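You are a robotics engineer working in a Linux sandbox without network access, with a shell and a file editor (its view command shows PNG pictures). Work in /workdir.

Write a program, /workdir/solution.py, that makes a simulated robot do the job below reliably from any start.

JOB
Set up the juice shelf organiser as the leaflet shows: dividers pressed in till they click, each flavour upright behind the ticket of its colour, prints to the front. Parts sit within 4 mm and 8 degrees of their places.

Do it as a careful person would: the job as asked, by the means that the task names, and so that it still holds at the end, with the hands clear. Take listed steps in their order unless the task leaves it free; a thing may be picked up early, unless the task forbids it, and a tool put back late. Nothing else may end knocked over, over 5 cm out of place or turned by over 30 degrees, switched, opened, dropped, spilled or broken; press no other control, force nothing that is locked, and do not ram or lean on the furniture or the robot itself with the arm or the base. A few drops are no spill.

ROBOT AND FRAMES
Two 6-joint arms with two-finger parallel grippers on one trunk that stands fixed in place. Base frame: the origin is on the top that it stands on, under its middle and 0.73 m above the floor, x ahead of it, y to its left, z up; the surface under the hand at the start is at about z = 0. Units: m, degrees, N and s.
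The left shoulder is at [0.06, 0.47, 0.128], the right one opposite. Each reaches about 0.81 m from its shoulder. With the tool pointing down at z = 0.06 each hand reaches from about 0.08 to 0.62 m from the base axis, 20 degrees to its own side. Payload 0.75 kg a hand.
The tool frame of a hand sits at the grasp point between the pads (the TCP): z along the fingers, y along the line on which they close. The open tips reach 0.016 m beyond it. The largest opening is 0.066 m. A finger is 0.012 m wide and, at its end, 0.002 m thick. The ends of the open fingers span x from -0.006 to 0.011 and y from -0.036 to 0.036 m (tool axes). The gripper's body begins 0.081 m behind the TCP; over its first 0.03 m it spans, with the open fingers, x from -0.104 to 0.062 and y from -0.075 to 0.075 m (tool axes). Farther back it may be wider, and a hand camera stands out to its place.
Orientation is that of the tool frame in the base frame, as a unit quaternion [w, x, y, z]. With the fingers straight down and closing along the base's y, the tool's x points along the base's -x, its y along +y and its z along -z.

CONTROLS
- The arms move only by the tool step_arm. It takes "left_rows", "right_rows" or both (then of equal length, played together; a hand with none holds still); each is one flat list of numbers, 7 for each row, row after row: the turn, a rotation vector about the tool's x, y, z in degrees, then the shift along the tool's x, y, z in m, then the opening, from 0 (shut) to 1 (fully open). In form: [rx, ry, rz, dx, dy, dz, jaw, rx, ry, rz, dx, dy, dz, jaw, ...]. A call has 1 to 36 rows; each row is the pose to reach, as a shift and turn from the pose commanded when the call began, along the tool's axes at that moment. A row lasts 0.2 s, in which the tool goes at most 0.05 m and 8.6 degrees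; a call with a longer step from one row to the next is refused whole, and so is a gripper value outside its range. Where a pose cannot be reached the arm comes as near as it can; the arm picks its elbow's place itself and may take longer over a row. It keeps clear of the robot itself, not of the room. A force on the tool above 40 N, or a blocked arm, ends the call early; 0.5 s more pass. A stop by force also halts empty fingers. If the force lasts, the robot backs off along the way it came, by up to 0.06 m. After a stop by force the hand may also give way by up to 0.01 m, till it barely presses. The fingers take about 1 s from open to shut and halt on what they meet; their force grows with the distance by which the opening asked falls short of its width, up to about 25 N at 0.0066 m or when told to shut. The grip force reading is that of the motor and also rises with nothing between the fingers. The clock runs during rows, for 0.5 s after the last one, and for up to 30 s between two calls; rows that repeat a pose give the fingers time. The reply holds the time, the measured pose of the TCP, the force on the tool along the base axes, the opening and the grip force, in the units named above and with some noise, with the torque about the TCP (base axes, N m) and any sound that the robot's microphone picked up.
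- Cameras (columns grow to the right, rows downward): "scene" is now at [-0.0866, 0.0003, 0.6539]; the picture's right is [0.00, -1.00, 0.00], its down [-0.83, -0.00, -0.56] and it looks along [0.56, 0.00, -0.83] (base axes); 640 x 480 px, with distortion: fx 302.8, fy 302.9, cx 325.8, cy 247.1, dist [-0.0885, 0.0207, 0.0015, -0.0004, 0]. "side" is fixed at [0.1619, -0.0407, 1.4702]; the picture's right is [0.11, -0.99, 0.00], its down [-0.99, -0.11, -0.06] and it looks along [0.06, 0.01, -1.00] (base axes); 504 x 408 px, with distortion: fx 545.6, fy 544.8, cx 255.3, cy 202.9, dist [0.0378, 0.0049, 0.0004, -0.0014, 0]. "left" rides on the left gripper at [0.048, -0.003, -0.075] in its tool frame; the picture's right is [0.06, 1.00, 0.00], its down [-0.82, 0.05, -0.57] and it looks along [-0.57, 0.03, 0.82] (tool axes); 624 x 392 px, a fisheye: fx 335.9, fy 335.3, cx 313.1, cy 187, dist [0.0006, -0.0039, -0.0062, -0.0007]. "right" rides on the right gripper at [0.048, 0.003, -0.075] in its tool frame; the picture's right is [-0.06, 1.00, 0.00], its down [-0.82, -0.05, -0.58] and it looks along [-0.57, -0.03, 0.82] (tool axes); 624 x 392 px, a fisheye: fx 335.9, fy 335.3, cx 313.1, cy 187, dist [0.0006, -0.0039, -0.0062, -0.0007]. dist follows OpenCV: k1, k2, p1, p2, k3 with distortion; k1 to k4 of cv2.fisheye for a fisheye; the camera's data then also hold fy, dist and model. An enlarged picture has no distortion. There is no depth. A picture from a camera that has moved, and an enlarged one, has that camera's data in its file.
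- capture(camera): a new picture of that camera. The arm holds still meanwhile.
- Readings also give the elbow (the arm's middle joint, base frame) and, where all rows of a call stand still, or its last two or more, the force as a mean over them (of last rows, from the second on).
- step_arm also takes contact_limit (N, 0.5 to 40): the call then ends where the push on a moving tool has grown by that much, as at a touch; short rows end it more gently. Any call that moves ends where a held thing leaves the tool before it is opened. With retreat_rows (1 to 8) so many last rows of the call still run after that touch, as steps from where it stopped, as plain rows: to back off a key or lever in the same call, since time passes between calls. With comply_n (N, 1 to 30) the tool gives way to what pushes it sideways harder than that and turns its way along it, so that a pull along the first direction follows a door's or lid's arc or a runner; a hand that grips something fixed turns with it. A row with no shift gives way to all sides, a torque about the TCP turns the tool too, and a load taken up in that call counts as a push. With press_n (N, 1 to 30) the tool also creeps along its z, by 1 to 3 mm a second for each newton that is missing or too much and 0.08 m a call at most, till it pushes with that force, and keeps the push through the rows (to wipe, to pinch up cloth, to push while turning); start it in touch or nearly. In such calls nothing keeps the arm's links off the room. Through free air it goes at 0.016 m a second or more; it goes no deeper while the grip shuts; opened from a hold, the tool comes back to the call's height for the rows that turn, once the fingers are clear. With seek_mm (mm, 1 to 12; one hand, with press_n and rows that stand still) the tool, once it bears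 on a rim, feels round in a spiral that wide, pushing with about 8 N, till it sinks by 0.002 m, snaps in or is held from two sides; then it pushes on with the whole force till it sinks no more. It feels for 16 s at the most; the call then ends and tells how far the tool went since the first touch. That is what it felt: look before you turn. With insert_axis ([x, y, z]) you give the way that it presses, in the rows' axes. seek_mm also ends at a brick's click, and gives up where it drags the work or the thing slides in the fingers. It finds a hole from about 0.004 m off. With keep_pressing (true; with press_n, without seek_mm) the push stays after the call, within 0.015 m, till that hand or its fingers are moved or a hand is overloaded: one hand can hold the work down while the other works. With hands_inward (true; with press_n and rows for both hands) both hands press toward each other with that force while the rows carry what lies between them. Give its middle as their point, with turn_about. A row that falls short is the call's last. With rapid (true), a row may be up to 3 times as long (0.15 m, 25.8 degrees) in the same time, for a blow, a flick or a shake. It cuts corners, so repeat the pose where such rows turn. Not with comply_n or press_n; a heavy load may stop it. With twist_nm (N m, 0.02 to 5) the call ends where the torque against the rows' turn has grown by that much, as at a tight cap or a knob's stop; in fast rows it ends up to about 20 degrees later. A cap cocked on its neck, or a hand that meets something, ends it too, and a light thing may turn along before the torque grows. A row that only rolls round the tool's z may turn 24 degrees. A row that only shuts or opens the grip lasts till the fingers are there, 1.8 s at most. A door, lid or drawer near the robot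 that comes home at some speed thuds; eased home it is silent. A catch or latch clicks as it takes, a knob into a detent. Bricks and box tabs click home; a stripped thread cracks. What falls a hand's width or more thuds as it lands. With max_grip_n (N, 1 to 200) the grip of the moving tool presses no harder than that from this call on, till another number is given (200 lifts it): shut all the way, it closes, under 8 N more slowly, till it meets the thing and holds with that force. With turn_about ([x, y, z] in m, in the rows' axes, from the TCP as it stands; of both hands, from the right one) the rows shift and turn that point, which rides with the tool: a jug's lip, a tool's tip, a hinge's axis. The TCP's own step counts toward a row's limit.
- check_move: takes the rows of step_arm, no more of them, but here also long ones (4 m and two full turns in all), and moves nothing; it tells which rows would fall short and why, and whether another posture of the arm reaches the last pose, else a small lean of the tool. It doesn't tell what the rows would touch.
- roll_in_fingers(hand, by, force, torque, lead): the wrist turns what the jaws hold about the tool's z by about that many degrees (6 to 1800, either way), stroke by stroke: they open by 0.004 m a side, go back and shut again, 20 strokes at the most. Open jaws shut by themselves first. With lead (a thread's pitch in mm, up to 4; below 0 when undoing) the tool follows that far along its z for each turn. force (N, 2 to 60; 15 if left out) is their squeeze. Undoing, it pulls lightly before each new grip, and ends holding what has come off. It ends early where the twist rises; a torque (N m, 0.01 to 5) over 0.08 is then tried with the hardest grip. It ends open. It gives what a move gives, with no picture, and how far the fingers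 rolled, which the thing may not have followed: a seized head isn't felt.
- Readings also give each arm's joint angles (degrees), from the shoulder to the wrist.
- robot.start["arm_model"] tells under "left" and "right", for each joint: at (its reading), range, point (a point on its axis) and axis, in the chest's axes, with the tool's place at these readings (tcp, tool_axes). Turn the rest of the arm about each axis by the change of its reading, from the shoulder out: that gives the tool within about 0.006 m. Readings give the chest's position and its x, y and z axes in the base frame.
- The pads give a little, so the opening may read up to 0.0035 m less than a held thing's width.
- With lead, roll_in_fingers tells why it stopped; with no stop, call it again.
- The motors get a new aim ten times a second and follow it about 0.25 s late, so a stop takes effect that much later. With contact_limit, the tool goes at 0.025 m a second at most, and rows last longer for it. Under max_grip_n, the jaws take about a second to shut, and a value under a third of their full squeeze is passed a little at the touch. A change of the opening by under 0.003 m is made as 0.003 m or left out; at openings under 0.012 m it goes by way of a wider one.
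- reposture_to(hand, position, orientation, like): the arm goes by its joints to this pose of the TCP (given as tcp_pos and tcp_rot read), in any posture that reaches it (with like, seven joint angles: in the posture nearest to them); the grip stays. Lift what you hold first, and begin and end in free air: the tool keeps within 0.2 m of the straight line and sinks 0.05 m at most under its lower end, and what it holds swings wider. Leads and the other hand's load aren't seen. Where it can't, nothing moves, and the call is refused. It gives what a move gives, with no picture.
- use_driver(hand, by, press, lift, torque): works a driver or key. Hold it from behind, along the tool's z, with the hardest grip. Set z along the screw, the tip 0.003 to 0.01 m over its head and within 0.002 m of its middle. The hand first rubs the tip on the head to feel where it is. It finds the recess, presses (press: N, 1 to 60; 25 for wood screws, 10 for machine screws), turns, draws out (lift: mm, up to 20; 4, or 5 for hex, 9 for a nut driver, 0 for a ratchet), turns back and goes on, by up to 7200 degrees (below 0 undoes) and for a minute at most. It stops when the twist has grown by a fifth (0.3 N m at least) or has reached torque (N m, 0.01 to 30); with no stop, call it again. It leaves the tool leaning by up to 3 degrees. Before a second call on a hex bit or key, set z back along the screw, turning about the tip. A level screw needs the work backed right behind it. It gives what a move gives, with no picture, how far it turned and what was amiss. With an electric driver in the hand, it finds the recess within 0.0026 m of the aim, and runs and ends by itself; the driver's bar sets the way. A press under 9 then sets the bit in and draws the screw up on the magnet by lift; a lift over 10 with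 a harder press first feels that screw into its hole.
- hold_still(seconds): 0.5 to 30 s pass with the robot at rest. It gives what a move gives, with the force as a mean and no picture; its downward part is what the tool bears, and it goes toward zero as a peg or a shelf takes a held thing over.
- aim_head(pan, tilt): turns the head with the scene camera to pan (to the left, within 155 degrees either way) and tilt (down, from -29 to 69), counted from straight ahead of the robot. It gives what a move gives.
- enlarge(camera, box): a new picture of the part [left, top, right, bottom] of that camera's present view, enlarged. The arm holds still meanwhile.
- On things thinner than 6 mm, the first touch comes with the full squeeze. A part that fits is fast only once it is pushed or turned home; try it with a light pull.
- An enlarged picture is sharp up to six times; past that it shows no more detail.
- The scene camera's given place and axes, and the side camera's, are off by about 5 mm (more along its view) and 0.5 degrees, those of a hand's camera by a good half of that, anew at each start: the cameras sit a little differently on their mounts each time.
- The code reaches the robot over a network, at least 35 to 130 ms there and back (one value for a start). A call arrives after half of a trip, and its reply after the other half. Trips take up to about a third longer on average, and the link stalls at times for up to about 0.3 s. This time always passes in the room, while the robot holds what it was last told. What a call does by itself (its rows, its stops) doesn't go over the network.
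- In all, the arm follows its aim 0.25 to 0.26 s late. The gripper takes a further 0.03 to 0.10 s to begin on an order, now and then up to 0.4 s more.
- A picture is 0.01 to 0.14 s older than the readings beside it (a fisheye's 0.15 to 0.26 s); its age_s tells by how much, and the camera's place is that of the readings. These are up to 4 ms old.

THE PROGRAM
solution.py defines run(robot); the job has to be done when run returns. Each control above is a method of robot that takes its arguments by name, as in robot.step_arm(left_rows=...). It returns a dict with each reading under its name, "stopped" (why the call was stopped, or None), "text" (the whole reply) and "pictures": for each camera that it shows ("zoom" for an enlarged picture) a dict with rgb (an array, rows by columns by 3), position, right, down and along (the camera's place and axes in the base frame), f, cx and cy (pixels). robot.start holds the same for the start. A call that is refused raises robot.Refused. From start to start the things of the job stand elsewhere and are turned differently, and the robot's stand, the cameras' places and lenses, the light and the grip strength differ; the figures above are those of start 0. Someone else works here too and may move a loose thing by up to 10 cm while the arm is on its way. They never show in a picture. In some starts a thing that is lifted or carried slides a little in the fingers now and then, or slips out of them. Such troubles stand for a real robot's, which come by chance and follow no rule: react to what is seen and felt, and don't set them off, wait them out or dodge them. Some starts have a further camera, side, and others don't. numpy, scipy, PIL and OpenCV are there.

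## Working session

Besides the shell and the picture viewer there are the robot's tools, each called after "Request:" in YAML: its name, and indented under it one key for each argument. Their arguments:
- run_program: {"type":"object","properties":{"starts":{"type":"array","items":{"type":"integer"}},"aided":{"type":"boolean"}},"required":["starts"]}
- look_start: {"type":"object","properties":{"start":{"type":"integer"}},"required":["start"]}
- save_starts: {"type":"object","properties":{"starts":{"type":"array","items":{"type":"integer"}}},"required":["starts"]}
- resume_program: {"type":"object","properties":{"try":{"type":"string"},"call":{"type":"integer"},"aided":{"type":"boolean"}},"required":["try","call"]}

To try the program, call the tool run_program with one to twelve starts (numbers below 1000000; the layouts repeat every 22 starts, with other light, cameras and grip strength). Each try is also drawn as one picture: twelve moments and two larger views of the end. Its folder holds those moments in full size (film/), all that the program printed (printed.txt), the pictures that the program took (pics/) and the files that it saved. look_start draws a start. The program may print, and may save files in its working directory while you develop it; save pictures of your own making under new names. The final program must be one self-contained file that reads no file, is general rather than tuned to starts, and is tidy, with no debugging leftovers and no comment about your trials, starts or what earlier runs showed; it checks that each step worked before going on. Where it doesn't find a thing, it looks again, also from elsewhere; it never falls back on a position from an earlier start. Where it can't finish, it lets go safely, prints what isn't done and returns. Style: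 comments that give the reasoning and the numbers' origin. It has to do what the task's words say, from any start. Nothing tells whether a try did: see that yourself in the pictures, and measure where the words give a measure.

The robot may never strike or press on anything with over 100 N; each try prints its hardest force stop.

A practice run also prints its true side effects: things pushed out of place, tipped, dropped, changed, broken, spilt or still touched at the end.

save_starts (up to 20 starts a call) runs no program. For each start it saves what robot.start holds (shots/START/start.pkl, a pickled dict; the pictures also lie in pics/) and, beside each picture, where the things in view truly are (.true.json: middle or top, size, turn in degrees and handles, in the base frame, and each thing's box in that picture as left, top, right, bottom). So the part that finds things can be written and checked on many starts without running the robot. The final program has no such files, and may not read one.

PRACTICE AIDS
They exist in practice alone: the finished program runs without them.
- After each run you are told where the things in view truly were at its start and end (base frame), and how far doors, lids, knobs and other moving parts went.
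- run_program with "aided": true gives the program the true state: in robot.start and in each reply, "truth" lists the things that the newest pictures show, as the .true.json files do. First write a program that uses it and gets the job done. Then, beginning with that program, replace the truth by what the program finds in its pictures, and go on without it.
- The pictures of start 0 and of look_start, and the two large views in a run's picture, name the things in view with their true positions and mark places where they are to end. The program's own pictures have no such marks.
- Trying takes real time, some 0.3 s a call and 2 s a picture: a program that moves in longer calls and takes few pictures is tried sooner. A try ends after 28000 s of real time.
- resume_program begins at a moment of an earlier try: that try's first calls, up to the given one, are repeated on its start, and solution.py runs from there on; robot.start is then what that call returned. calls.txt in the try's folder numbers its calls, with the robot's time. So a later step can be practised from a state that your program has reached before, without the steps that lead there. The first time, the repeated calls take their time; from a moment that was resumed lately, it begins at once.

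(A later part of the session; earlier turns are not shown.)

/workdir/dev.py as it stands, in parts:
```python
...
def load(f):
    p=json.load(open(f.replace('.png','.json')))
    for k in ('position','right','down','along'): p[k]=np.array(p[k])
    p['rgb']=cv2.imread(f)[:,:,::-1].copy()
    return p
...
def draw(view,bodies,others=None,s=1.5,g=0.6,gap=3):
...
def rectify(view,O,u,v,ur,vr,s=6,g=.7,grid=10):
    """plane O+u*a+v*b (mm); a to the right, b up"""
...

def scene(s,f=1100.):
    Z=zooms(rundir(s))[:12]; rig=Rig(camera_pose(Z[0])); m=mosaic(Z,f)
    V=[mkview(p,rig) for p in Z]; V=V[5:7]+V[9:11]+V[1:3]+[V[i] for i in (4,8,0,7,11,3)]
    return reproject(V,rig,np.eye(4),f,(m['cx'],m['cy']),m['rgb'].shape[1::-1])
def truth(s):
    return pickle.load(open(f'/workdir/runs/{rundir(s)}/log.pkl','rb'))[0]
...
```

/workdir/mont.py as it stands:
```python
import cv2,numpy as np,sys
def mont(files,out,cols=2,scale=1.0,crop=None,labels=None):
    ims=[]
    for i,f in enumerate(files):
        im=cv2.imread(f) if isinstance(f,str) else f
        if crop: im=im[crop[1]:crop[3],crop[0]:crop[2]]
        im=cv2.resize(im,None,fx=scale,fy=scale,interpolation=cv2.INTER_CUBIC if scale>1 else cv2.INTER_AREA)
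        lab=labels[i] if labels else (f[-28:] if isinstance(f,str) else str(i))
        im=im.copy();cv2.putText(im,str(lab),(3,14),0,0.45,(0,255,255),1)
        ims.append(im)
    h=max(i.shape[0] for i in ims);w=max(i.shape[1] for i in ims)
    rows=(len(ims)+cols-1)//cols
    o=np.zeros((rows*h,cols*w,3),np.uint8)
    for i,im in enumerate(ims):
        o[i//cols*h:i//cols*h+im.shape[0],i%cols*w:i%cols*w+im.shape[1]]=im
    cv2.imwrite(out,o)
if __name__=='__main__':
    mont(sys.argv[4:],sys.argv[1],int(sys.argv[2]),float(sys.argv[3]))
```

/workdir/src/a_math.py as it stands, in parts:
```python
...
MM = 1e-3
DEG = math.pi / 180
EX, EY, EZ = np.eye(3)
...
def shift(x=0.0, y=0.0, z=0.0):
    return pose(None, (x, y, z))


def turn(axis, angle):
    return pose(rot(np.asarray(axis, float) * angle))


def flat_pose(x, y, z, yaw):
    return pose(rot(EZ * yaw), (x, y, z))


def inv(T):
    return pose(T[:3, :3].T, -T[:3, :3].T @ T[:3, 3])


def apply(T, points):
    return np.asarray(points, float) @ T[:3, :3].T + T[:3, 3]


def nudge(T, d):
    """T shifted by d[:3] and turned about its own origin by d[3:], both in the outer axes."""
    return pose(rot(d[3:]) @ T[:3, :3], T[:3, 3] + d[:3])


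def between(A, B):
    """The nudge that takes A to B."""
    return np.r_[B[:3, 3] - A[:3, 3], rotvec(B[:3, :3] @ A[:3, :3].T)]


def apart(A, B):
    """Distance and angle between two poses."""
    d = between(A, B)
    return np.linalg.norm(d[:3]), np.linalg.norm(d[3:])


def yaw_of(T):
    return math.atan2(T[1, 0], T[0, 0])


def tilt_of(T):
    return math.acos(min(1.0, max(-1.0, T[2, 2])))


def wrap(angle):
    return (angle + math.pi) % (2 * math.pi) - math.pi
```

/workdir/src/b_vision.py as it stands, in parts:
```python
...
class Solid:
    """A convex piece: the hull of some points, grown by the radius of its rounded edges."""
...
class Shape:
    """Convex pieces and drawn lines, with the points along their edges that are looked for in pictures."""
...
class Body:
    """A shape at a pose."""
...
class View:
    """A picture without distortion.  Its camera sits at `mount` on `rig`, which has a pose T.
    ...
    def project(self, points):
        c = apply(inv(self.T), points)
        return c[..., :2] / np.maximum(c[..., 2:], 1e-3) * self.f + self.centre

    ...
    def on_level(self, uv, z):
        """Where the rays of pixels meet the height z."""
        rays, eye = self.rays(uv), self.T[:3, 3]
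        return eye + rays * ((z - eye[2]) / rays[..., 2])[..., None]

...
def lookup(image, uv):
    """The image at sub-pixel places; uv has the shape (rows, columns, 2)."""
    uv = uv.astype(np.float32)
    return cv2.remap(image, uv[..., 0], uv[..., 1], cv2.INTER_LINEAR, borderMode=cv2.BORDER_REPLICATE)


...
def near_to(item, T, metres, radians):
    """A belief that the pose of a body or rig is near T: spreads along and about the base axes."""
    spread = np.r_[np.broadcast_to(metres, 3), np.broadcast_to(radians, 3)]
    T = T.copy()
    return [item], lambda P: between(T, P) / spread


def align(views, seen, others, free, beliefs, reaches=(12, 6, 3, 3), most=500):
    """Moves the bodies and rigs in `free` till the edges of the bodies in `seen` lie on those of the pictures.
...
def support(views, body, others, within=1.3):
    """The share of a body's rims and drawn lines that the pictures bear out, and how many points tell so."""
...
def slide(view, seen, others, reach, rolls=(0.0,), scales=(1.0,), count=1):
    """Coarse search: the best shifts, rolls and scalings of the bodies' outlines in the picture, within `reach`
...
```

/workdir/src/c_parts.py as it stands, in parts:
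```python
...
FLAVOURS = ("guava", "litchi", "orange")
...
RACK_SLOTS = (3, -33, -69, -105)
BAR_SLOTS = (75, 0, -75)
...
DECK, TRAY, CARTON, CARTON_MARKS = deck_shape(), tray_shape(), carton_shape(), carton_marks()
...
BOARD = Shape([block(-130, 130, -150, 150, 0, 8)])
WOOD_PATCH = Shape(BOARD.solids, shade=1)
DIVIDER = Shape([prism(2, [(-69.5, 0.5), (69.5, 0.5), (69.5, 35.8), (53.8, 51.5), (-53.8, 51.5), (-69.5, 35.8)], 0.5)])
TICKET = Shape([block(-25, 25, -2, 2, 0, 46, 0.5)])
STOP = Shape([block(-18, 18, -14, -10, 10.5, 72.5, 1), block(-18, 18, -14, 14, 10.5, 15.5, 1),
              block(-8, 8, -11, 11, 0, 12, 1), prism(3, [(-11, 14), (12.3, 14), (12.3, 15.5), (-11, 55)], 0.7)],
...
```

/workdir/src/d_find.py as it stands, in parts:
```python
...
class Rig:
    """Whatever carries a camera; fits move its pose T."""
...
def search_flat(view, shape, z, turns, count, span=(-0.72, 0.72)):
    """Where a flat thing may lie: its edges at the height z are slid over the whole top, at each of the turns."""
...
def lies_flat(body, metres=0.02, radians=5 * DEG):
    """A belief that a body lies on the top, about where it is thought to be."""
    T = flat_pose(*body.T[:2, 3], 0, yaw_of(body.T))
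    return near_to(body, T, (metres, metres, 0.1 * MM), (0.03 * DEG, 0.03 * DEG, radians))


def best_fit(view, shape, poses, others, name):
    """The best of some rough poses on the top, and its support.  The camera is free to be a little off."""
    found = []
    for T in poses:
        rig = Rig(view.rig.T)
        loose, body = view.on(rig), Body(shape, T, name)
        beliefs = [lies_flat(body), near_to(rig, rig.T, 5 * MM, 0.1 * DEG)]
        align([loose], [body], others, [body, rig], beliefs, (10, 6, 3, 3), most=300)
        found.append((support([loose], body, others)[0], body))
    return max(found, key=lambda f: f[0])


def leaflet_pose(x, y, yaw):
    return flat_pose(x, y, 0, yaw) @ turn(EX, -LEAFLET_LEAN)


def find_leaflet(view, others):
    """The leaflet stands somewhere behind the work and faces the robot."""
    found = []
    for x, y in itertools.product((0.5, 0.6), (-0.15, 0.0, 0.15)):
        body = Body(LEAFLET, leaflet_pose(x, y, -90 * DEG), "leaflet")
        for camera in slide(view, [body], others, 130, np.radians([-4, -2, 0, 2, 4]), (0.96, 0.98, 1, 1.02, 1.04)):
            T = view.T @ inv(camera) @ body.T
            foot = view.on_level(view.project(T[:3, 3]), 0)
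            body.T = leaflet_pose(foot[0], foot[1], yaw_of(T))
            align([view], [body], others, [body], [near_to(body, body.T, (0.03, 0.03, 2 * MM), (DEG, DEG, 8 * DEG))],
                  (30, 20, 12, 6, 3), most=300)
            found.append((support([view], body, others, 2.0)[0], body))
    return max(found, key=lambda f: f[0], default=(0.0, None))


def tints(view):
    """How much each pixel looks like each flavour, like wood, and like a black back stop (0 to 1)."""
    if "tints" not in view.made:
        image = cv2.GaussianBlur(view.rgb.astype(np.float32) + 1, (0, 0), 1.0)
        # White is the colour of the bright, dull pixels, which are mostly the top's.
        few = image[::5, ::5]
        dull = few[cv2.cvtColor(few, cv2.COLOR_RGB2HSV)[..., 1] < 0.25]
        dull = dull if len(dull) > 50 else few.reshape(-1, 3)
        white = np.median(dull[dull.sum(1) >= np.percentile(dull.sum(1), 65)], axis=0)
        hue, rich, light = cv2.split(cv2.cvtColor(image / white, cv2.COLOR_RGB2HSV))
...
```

View /workdir/v/a.png

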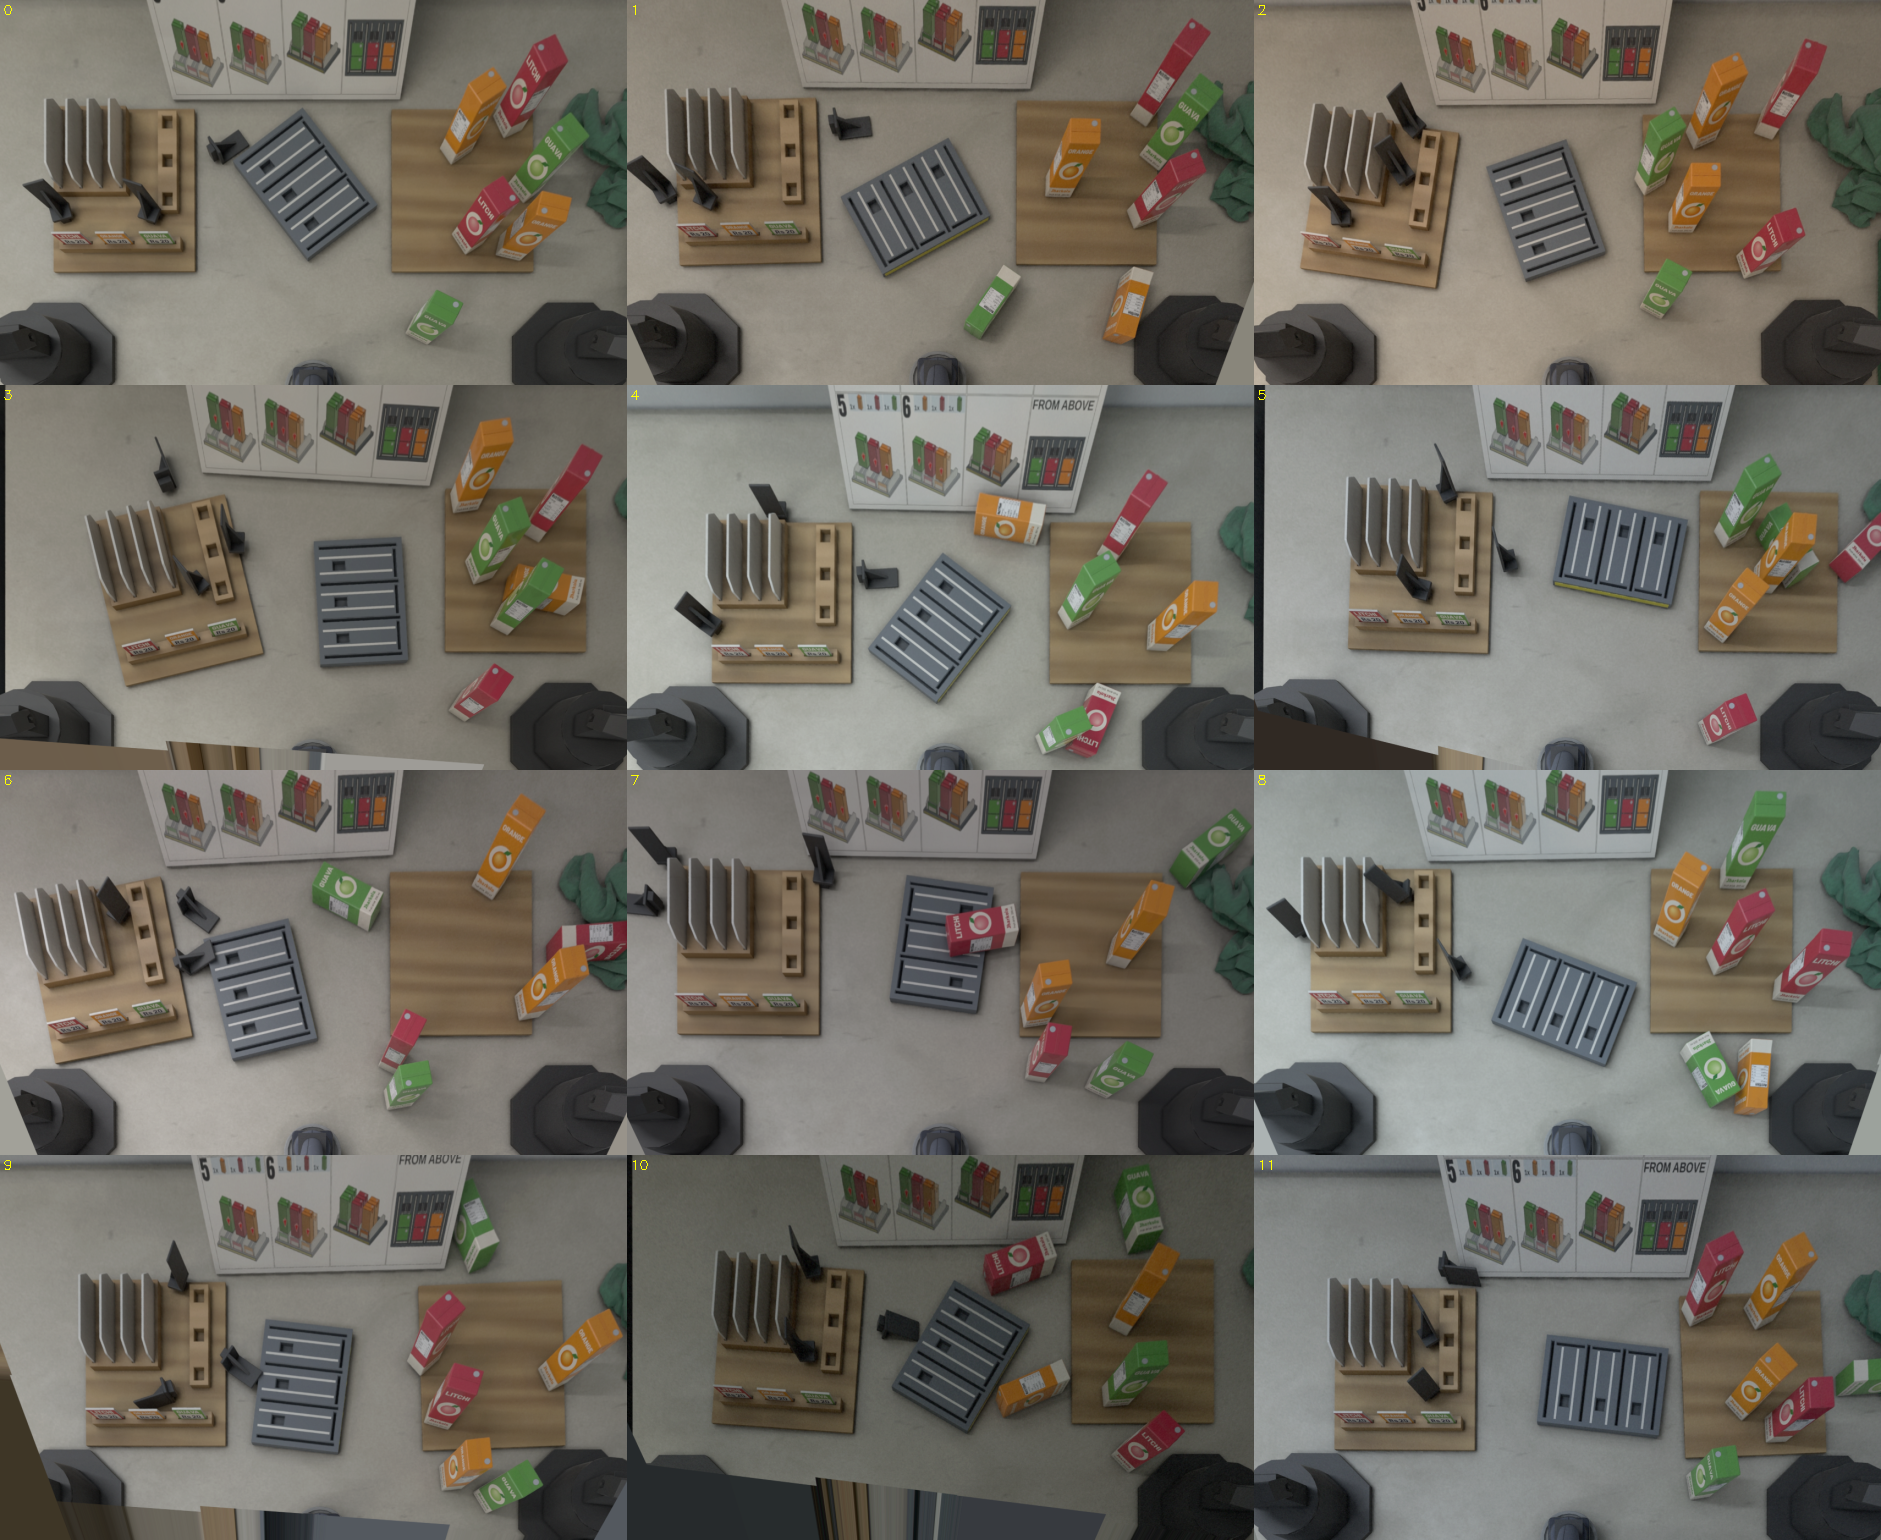

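View /workdir/v/b.png

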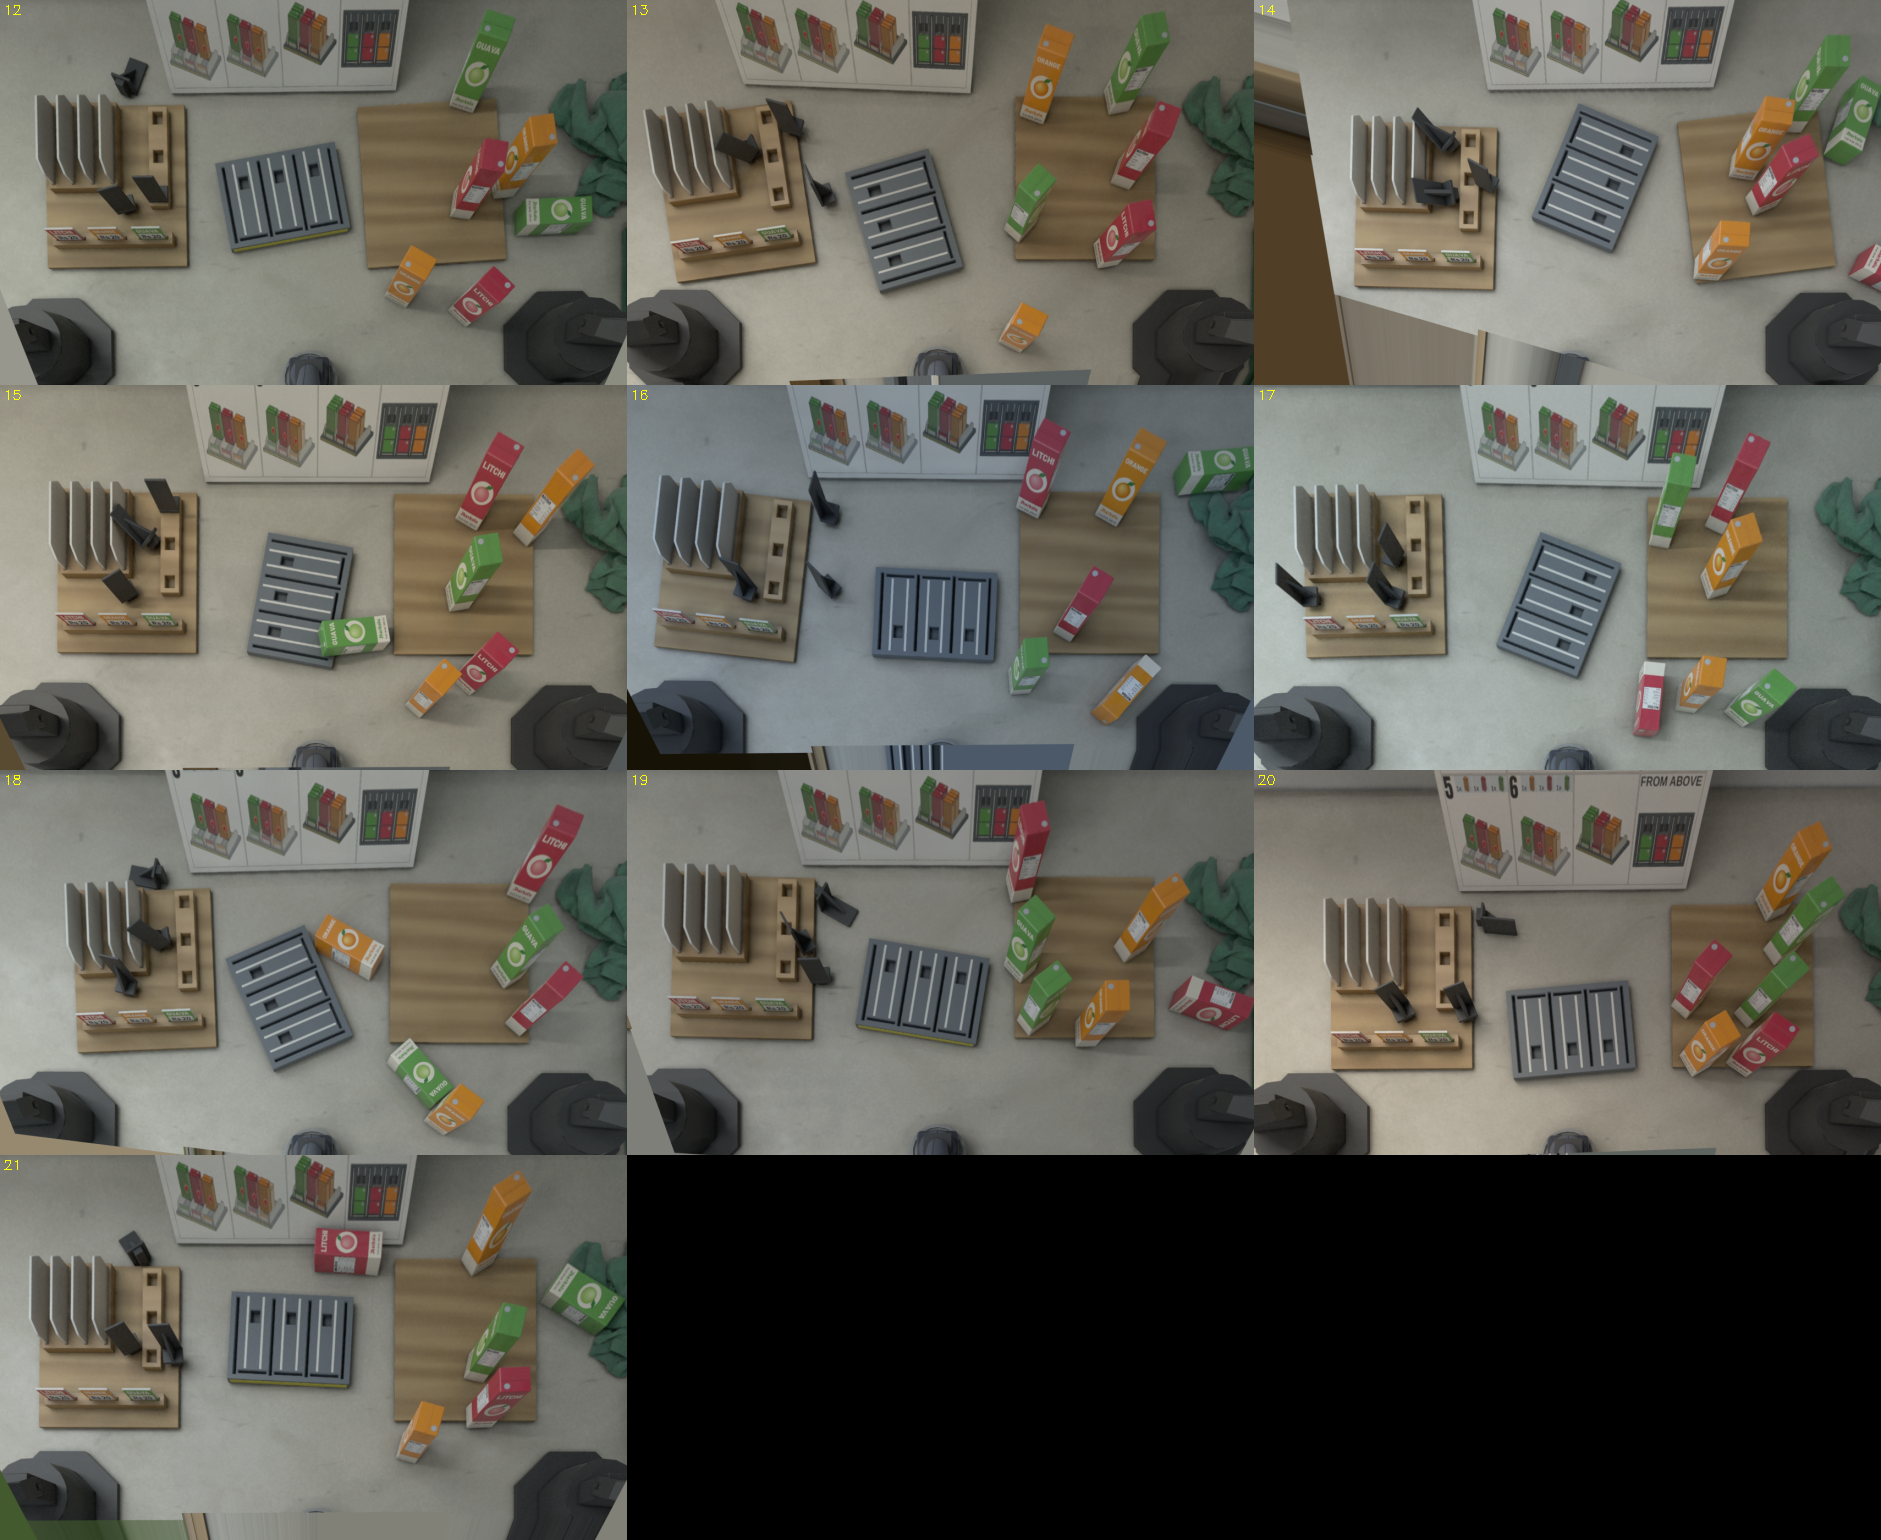

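```bash
cd /workdir
python3 - <<'E'
import re
s=open('/workdir/dev.py').read()
s=s.replace("def scene(s,f=1100.):\n","def scene(s,f=1100.):\n    if os.path.exists(f'/workdir/exp/sc{s}.pkl'):\n        rgb,f,c,T=pickle.load(open(f'/workdir/exp/sc{s}.pkl','rb')); return View(rgb,f,c,Rig(T))\n")
open('/workdir/dev.py','w').write(s)
s=open('/workdir/src/d_find.py').read()
a=s.index("def best_fit("); b=s.index("def leaflet_pose")
s=s[:a]+'''def best_fit(view, shape, poses, others, name):
    """The best of some rough poses on the top: its support, the body, and the view with the camera shifted to suit
    it (a wrong camera height would otherwise leave only half of the edges met)."""
    found = []
    for T in poses:
        rig = Rig(view.rig.T)
        loose, body = view.on(rig), Body(shape, T, name)
        beliefs = [lies_flat(body), near_to(rig, rig.T, 5 * MM, 0.1 * DEG)]
        align([loose], [body], others, [body, rig], beliefs, (10, 6, 3, 3), most=400)
        found.append((support([loose], body, others)[0], body, loose))
    return max(found, key=lambda f: f[0])


def moved_for(view, body, camera):
    """The flat pose in which a body looks, from the view's camera, as it would look from `camera`."""
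    T = view.T @ inv(camera) @ body.T
    return flat_pose(*view.on_level(view.project(T[:3, 3]), 0)[:2], 0, yaw_of(T))


def find_deck(view, others=()):
    poses = search_flat(view, DECK, 16 * MM, np.radians(np.arange(0, 180, 2.5)), 3, (-0.45, 0.45))
    # Turned about, its stripes and slots fall on themselves if it is also shifted by 12 mm.
    flips = (np.eye(4), turn(EZ, math.pi) @ shift(y=-12 * MM))
    return best_fit(view, DECK, [T @ flip for T in poses for flip in flips], list(others), "deck")


def stock_on(T):
    """Where the dividers and the tickets stand on a tray with the pose T."""
    return ([Body(DIVIDER, T @ shift(x * MM, 65 * MM, 8 * MM), "divider") for x in RACK_SLOTS] +
            [Body(TICKET, T @ shift(x * MM, -105 * MM, 8 * MM), "ticket") for x in BAR_SLOTS])


def find_tray_and_board(view, others):
    """Both are wooden plates of one size.  The tray is the one with the grey dividers over a corner."""
    tint = tints(view)
    wood = View(cv2.merge([(150 * tint["wood"] + 50).astype(np.uint8)] * 3), view.f, view.centre, view.rig)
    plates = search_flat(wood, WOOD_PATCH, 8 * MM, np.radians(np.arange(0, 180, 2)), 6)
    plates = plates[:1] + [T for T in plates if apart(T, plates[0])[0] > 0.27][:1]
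    grey = 1 - np.maximum.reduce([tint[name] for name in FLAVOURS + ("wood",)])

    def greyness(T):
        return lookup(grey, view.project(np.vstack([apply(b.T, DIVIDER.rim) for b in stock_on(T)[:4]]))[None]).mean()

    rough = Body(STOCKED, max([T @ turn(EZ, a) for T in plates for a in (0, math.pi)], key=greyness))
    cameras = slide(view, [rough], others, 30, np.radians([-2, -1, 0, 1, 2]), (0.98, 1, 1.02), 4)
    tray = best_fit(view, STOCKED, [moved_for(view, rough, camera) for camera in cameras], others, "tray")
    rest = [T for T in plates if apart(T, rough.T)[0] > 0.2]
    return tray, best_fit(view, BOARD, rest, others, "board") if rest else None


def level_camera(view, fits):
    """Finds the camera's height and tilt from the things that lie flat on the top, and puts them in its frame."""
    rig, nominal, bodies = view.rig, view.rig.T, [body for _, body, _ in fits]
    middles = np.array([apply(inv(loose.rig.T), body.T[:3, 3]) for _, body, loose in fits])
    spread = np.array([8 * MM, 0.6 * DEG, 0.6 * DEG])

    def tilted(x):
        return nudge(nominal, np.r_[0, 0, x * spread, 0])

    rig.T = tilted(least_squares(lambda x: np.r_[x, apply(tilted(x), middles)[:, 2] / (2 * MM)], np.zeros(3)).x)
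    for _, body, loose in fits:
        body.T = moved_for(view, body, loose.T)
    beliefs = [near_to(rig, nominal, (0.3 * MM, 0.3 * MM, spread[0]), (*spread[1:], 0.02 * DEG))]
    align([view], bodies, bodies, [rig] + bodies, beliefs + [lies_flat(body) for body in bodies], (4, 3, 3, 3), 900)


'''+s[b:]
open('/workdir/src/d_find.py','w').write(s)
s=open('/workdir/src/c_parts.py').read()
s=s.replace('STOP = Shape(','''STOCKED = Shape(TRAY.solids + [Solid(part.solids[0].core + np.array([x, y, 8]) * MM, 0.5 * MM)
                               for part, xs, y in ((DIVIDER, RACK_SLOTS, 65), (TICKET, BAR_SLOTS, -105)) for x in xs])
STOP = Shape(''')
open('/workdir/src/c_parts.py','w').write(s)
E
cat > exp/t1.py <<'E'
from dev import *
out=pickle.load(open('exp/flat.pkl','rb')); ims=[]
for s in map(int,sys.argv[1:]) if len(sys.argv)>1 else range(22):
    V=scene(s); tr=truth(s); t0=time.time(); rig=V.rig; C0=rig.T.copy()
    fd=find_deck(V); D=fd[1]; t1=time.time()
    ft,fb=find_tray_and_board(V,[D]); TR,B=ft[1],fb[1]
    level_camera(V,[fd,ft,fb]); t2=time.time()
    sl,L=find_leaflet(V,[D,TR,B]); t3=time.time()
    d=[t for t in tr if t['name']=='lane deck'][0]; k=[t for t in tr if t['name']=='orange shelf ticket'][0]
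    print(s,'deck %.2f %.2f'%(fd[0],support([V],D,[])[0]),np.round((D.T[:2,3]-d['centre'][:2])/MM),'%.1f'%(wrap(yaw_of(D.T)-d['yaw']*DEG)/DEG),'tray %.2f %.2f'%(ft[0],support([V],TR,[])[0]),np.round((apply(TR.T,[0,-.105,0])[:2]-k['centre'][:2])/MM),'board %.2f %.2f'%(fb[0],support([V],B,[])[0]),np.round(between(C0,rig.T)/U,1)[2:5],'leaf %.2f'%sl,np.round(L.T[:3,3]/MM),round(yaw_of(L.T)/DEG),'%.1f %.1f %.1f'%(t1-t0,t2-t1,t3-t2))
    out[s]=(rig.T,D.T,TR.T,B.T,L.T)
    if len(sys.argv)>1: ims.append(draw(V,[D,TR,B,L],s=1))
pickle.dump(out,open('exp/flat.pkl','wb'))
if ims: mont(ims,'v/a.png',1,.8)
E
./py exp/t1.py
```

```text
0 deck 0.95 0.95 [-7.  1.] 0.5 tray 0.72 0.61 [-7.  1.] board 0.68 0.65 [-5.5  0.  -0.2] leaf 0.83 [532.  50.   3.] -89 0.4 0.9 0.9
1 deck 0.92 0.93 [1. 2.] -0.3 tray 0.84 0.71 [1. 2.] board 0.80 0.82 [ 1.1 -0.3  0.5] leaf 0.87 [556.  38.  -6.] -90 0.3 0.7 0.6
2 deck 0.97 0.97 [ 4. -2.] 0.2 tray 0.81 0.66 [ 1. -2.] board 0.44 0.59 [14.4 -0.1 -0.4] leaf 0.90 [546.  38.   3.] -87 0.3 0.9 0.9
3 deck 0.95 0.94 [-1. -1.] 0.2 tray 0.79 0.80 [-1. -2.] board 0.80 0.76 [-2.8 -0.3  0.2] leaf 0.82 [535. -10.   3.] -91 0.3 0.9 0.9
4 deck 0.95 0.96 [-3. -3.] 0.1 tray 0.65 0.65 [-1. -3.] board 0.77 0.76 [ 1.2  0.4 -0.2] leaf 0.78 [488. -35.   3.] -91 0.3 0.8 0.9
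5 deck 0.97 0.98 [ 5. -3.] -0.2 tray 0.65 0.67 [ 7. -1.] board 0.82 0.86 [ 6.9 -0.4  0.1] leaf 0.84 [546. -64.   3.] -90 0.3 0.8 0.9
6 deck 0.94 0.95 [-3.  7.] 0.5 tray 0.73 0.63 [-4.  7.] board 0.69 0.67 [0.8 0.3 0.4] leaf 0.88 [553.  64.  -6.] -88 0.3 0.6 0.6
7 deck 0.86 0.86 [-2.  3.] -0.2 tray 0.88 0.81 [4. 8.] board 0.73 0.67 [-0.3  0.4  0.5] leaf 0.81 [543.  36.   3.] -88 0.3 0.7 0.7
8 deck 0.97 0.95 [11. -0.] -0.3 tray 0.86 0.80 [17.  3.] board 0.75 0.70 [-3.8  0.7 -0.1] leaf 0.87 [562.  54.  -4.] -89 0.3 0.6 0.6
9 deck 0.93 0.97 [-2. -8.] 0.2 tray 0.71 0.67 [-1. -7.] board 0.73 0.59 [2.1 0.4 0.8] leaf 0.87 [497. -30.  -5.] -89 0.3 0.7 0.6
10 deck 0.80 0.80 [-8.  1.] 0.5 tray 0.74 0.76 [-6.  4.] board 0.74 0.73 [-2.4  0.2  0.2] leaf 0.81 [552. -23.  -2.] -88 0.3 0.8 0.8
11 deck 0.97 0.98 [-1. -4.] -0.6 tray 0.66 0.66 [ 1. -3.] board 0.73 0.73 [-1.9  0.  -0.1] leaf 0.88 [503. -19.  -6.] -90 0.3 0.8 0.8
12 deck 0.94 0.95 [ 5. 12.] 0.5 tray 0.75 0.67 [-1. 11.] board 0.71 0.79 [ 8.4 -0.2  0.4] leaf 0.86 [559.  52.  -6.] -89 0.3 0.7 0.6
13 deck 0.92 0.96 [8. 4.] 0.3 tray 0.76 0.67 [8. 4.] board 0.64 0.62 [ 5.8 -0.1  0.7] leaf 0.78 [554. 161.  -4.] -93 0.3 0.8 0.9
14 deck 0.92 0.93 [ 4. -1.] 0.5 tray 0.82 0.64 [ 4. -1.] board 0.80 0.79 [6.8 0.1 0.5] leaf 0.80 [560. -65.  -4.] -88 0.3 0.7 0.7
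15 deck 0.92 0.92 [ 2. -4.] -0.4 tray 0.85 0.64 [ 4. -4.] board 0.69 0.77 [ 4.8  0.1 -0.1] leaf 0.88 [544.  -5.   2.] -90 0.3 0.7 0.7
16 deck 0.96 0.97 [ 1. -6.] -0.7 tray 0.71 0.72 [ 2. -5.] board 0.65 0.67 [ 4.2 -0.2  0.2] leaf 0.78 [545.  35.  -4.] -90 0.3 0.7 0.6
17 deck 0.95 0.95 [-3. -3.] -0.5 tray 0.79 0.65 [-2. -2.] board 0.80 0.80 [ 3.4  0.1 -0.2] leaf 0.83 [550. -41.  -6.] -91 0.3 0.8 0.8
18 deck 0.95 0.96 [-1.  2.] -0.5 tray 0.77 0.68 [0. 3.] board 0.77 0.77 [ 5.4 -0.  -0.4] leaf 0.82 [544.  22.   3.] -88 0.3 0.8 0.8
19 deck 0.98 0.98 [4. 3.] 0.7 tray 0.66 0.52 [ 2. -2.] board 0.64 0.69 [-1.2 -0.4 -0.3] leaf 0.81 [545.  43.   4.] -89 0.3 0.6 0.6
20 deck 0.96 0.96 [-5. -0.] 0.1 tray 0.70 0.70 [-7. -0.] board 0.73 0.71 [-2.9 -0.2 -0.2] leaf 0.79 [505. -16.  -3.] -88 0.3 0.9 0.9
21 deck 0.96 0.96 [ 5. -1.] -0.0 tray 0.81 0.65 [ 6. -1.] board 0.80 0.79 [-0.7  0.3 -0.1] leaf 0.82 [553.  48.   3.] -89 0.3 0.7 0.7
```

```bash
cd /workdir && cat > exp/v3.py <<'E'
from dev import *
F=pickle.load(open('exp/flat.pkl','rb')); ims=[]
for s in (19,8,7,12):
    V=scene(s); V.rig.T=F[s][0]; b=Body(STOCKED,F[s][2]); c=V.project(b.middle).astype(int)
    im=draw(V,[b],s=1.5,gap=5); c=(c*1.5).astype(int); ims.append(im[max(0,c[1]-400):c[1]+400,max(0,c[0]-420):c[0]+420])
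mont(ims,'v/a.png',2,.85)
ims=[]
for s in (13,17):
    V=scene(s); V.rig.T=F[s][0]; ims.append(draw(V,[Body(LEAFLET,F[s][4])],s=1,gap=4)[:520,300:1700])
mont(ims,'v/b.png',1,.6)
E
./py exp/v3.py
```

```text
(no output)
```

View /workdir/v/a.png

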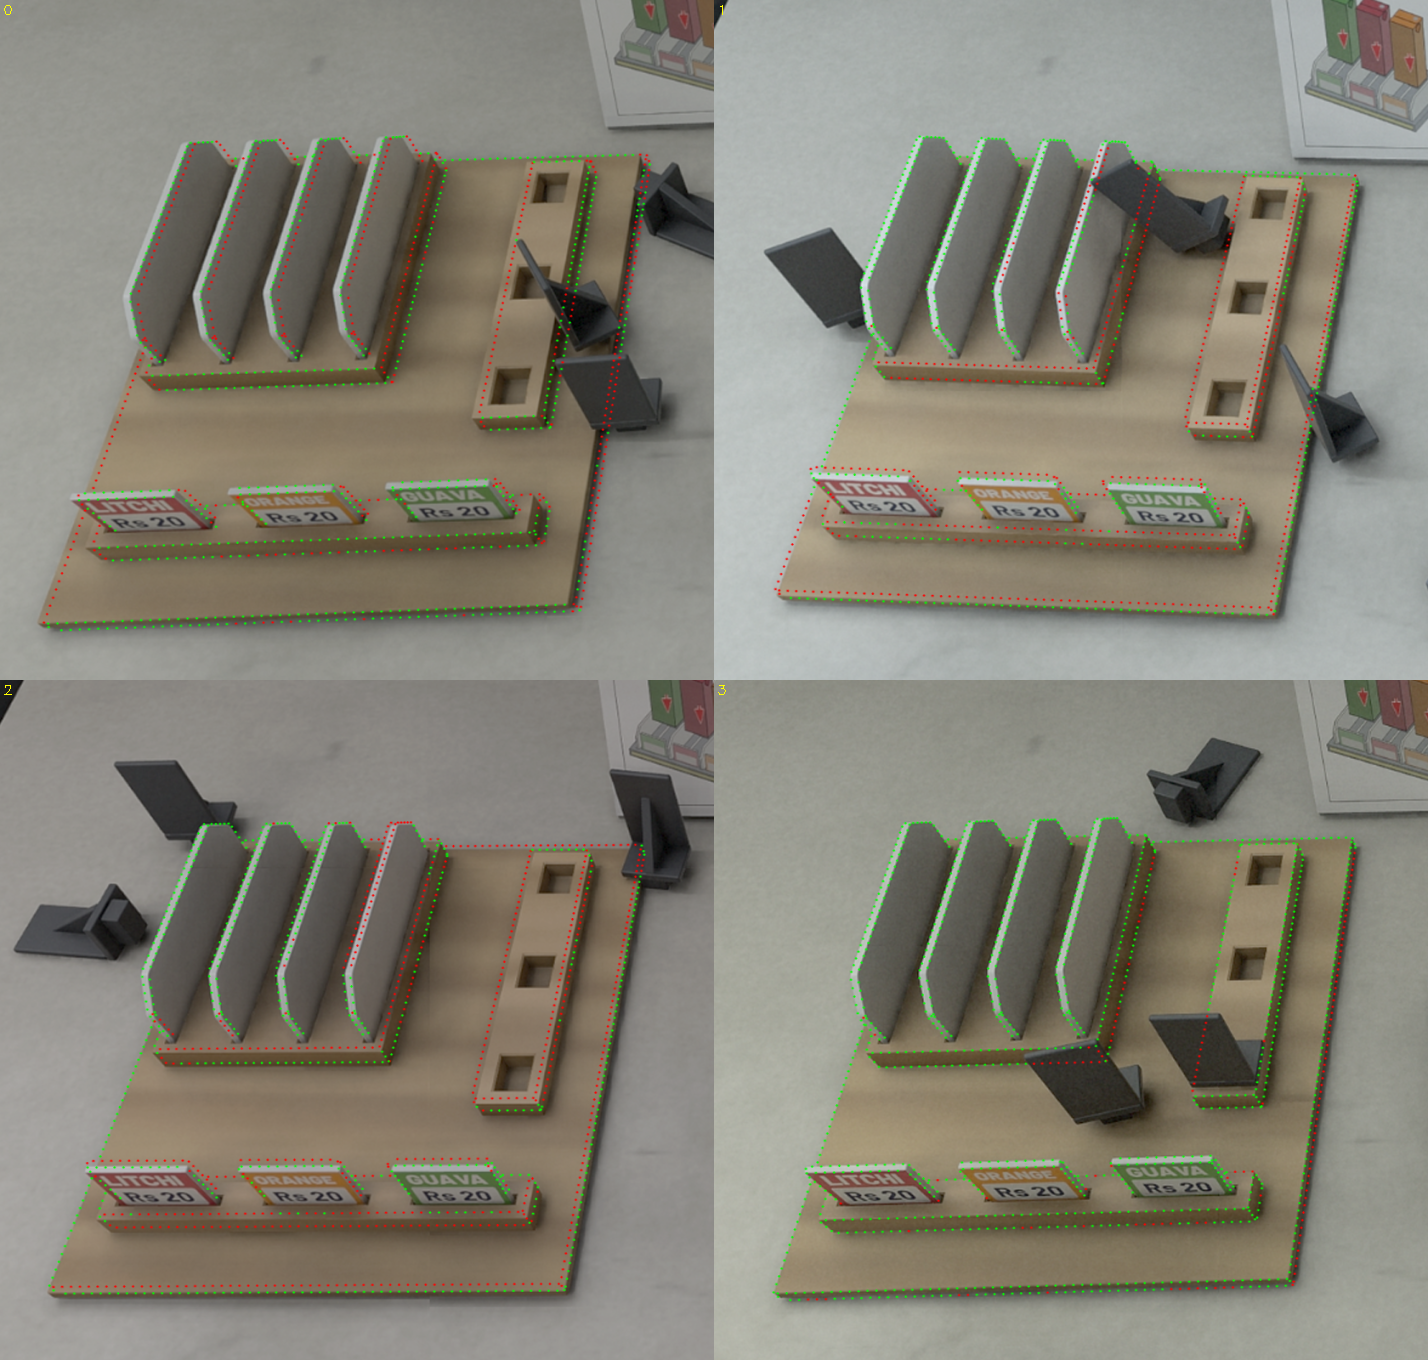

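View /workdir/v/b.png

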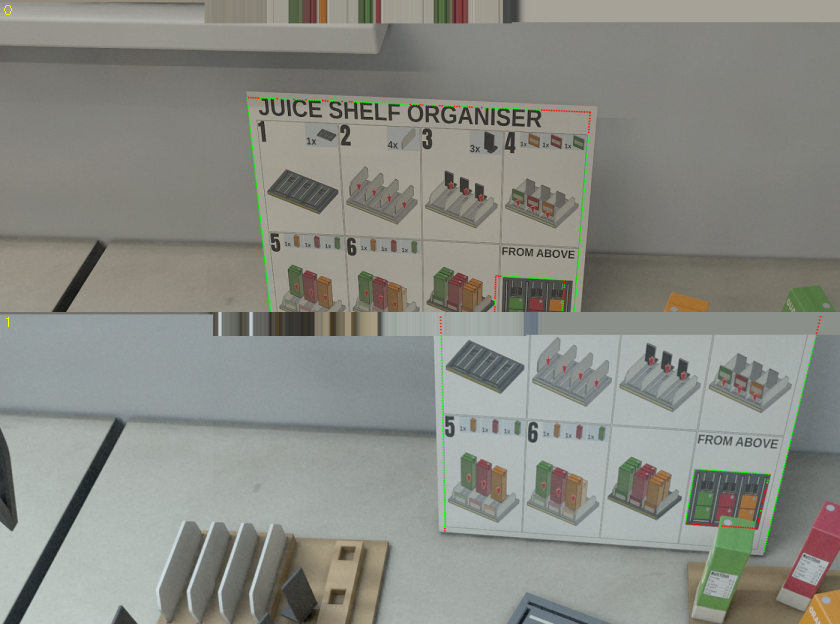

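```bash
cd /workdir && cat > exp/v4.py <<'E'
from dev import *
F=pickle.load(open('exp/flat.pkl','rb')); ims=[]
for s in (2,15):
    V=scene(s); V.rig.T=F[s][0]; T=F[s][4]
    print(T[:3,3],tilt_of(T)/DEG)
    ims.append(rectify(V,T[:3,3],T[:3,0],T[:3,2],(-225,225),(-15,310),s=2.2,grid=20))
mont(ims,'v/a.png',1,1)
E
./py exp/v4.py
```

```text
[0.55 0.04 0.  ] 29.90960664959298
[ 0.54 -0.01  0.  ] 29.934357127539222
```

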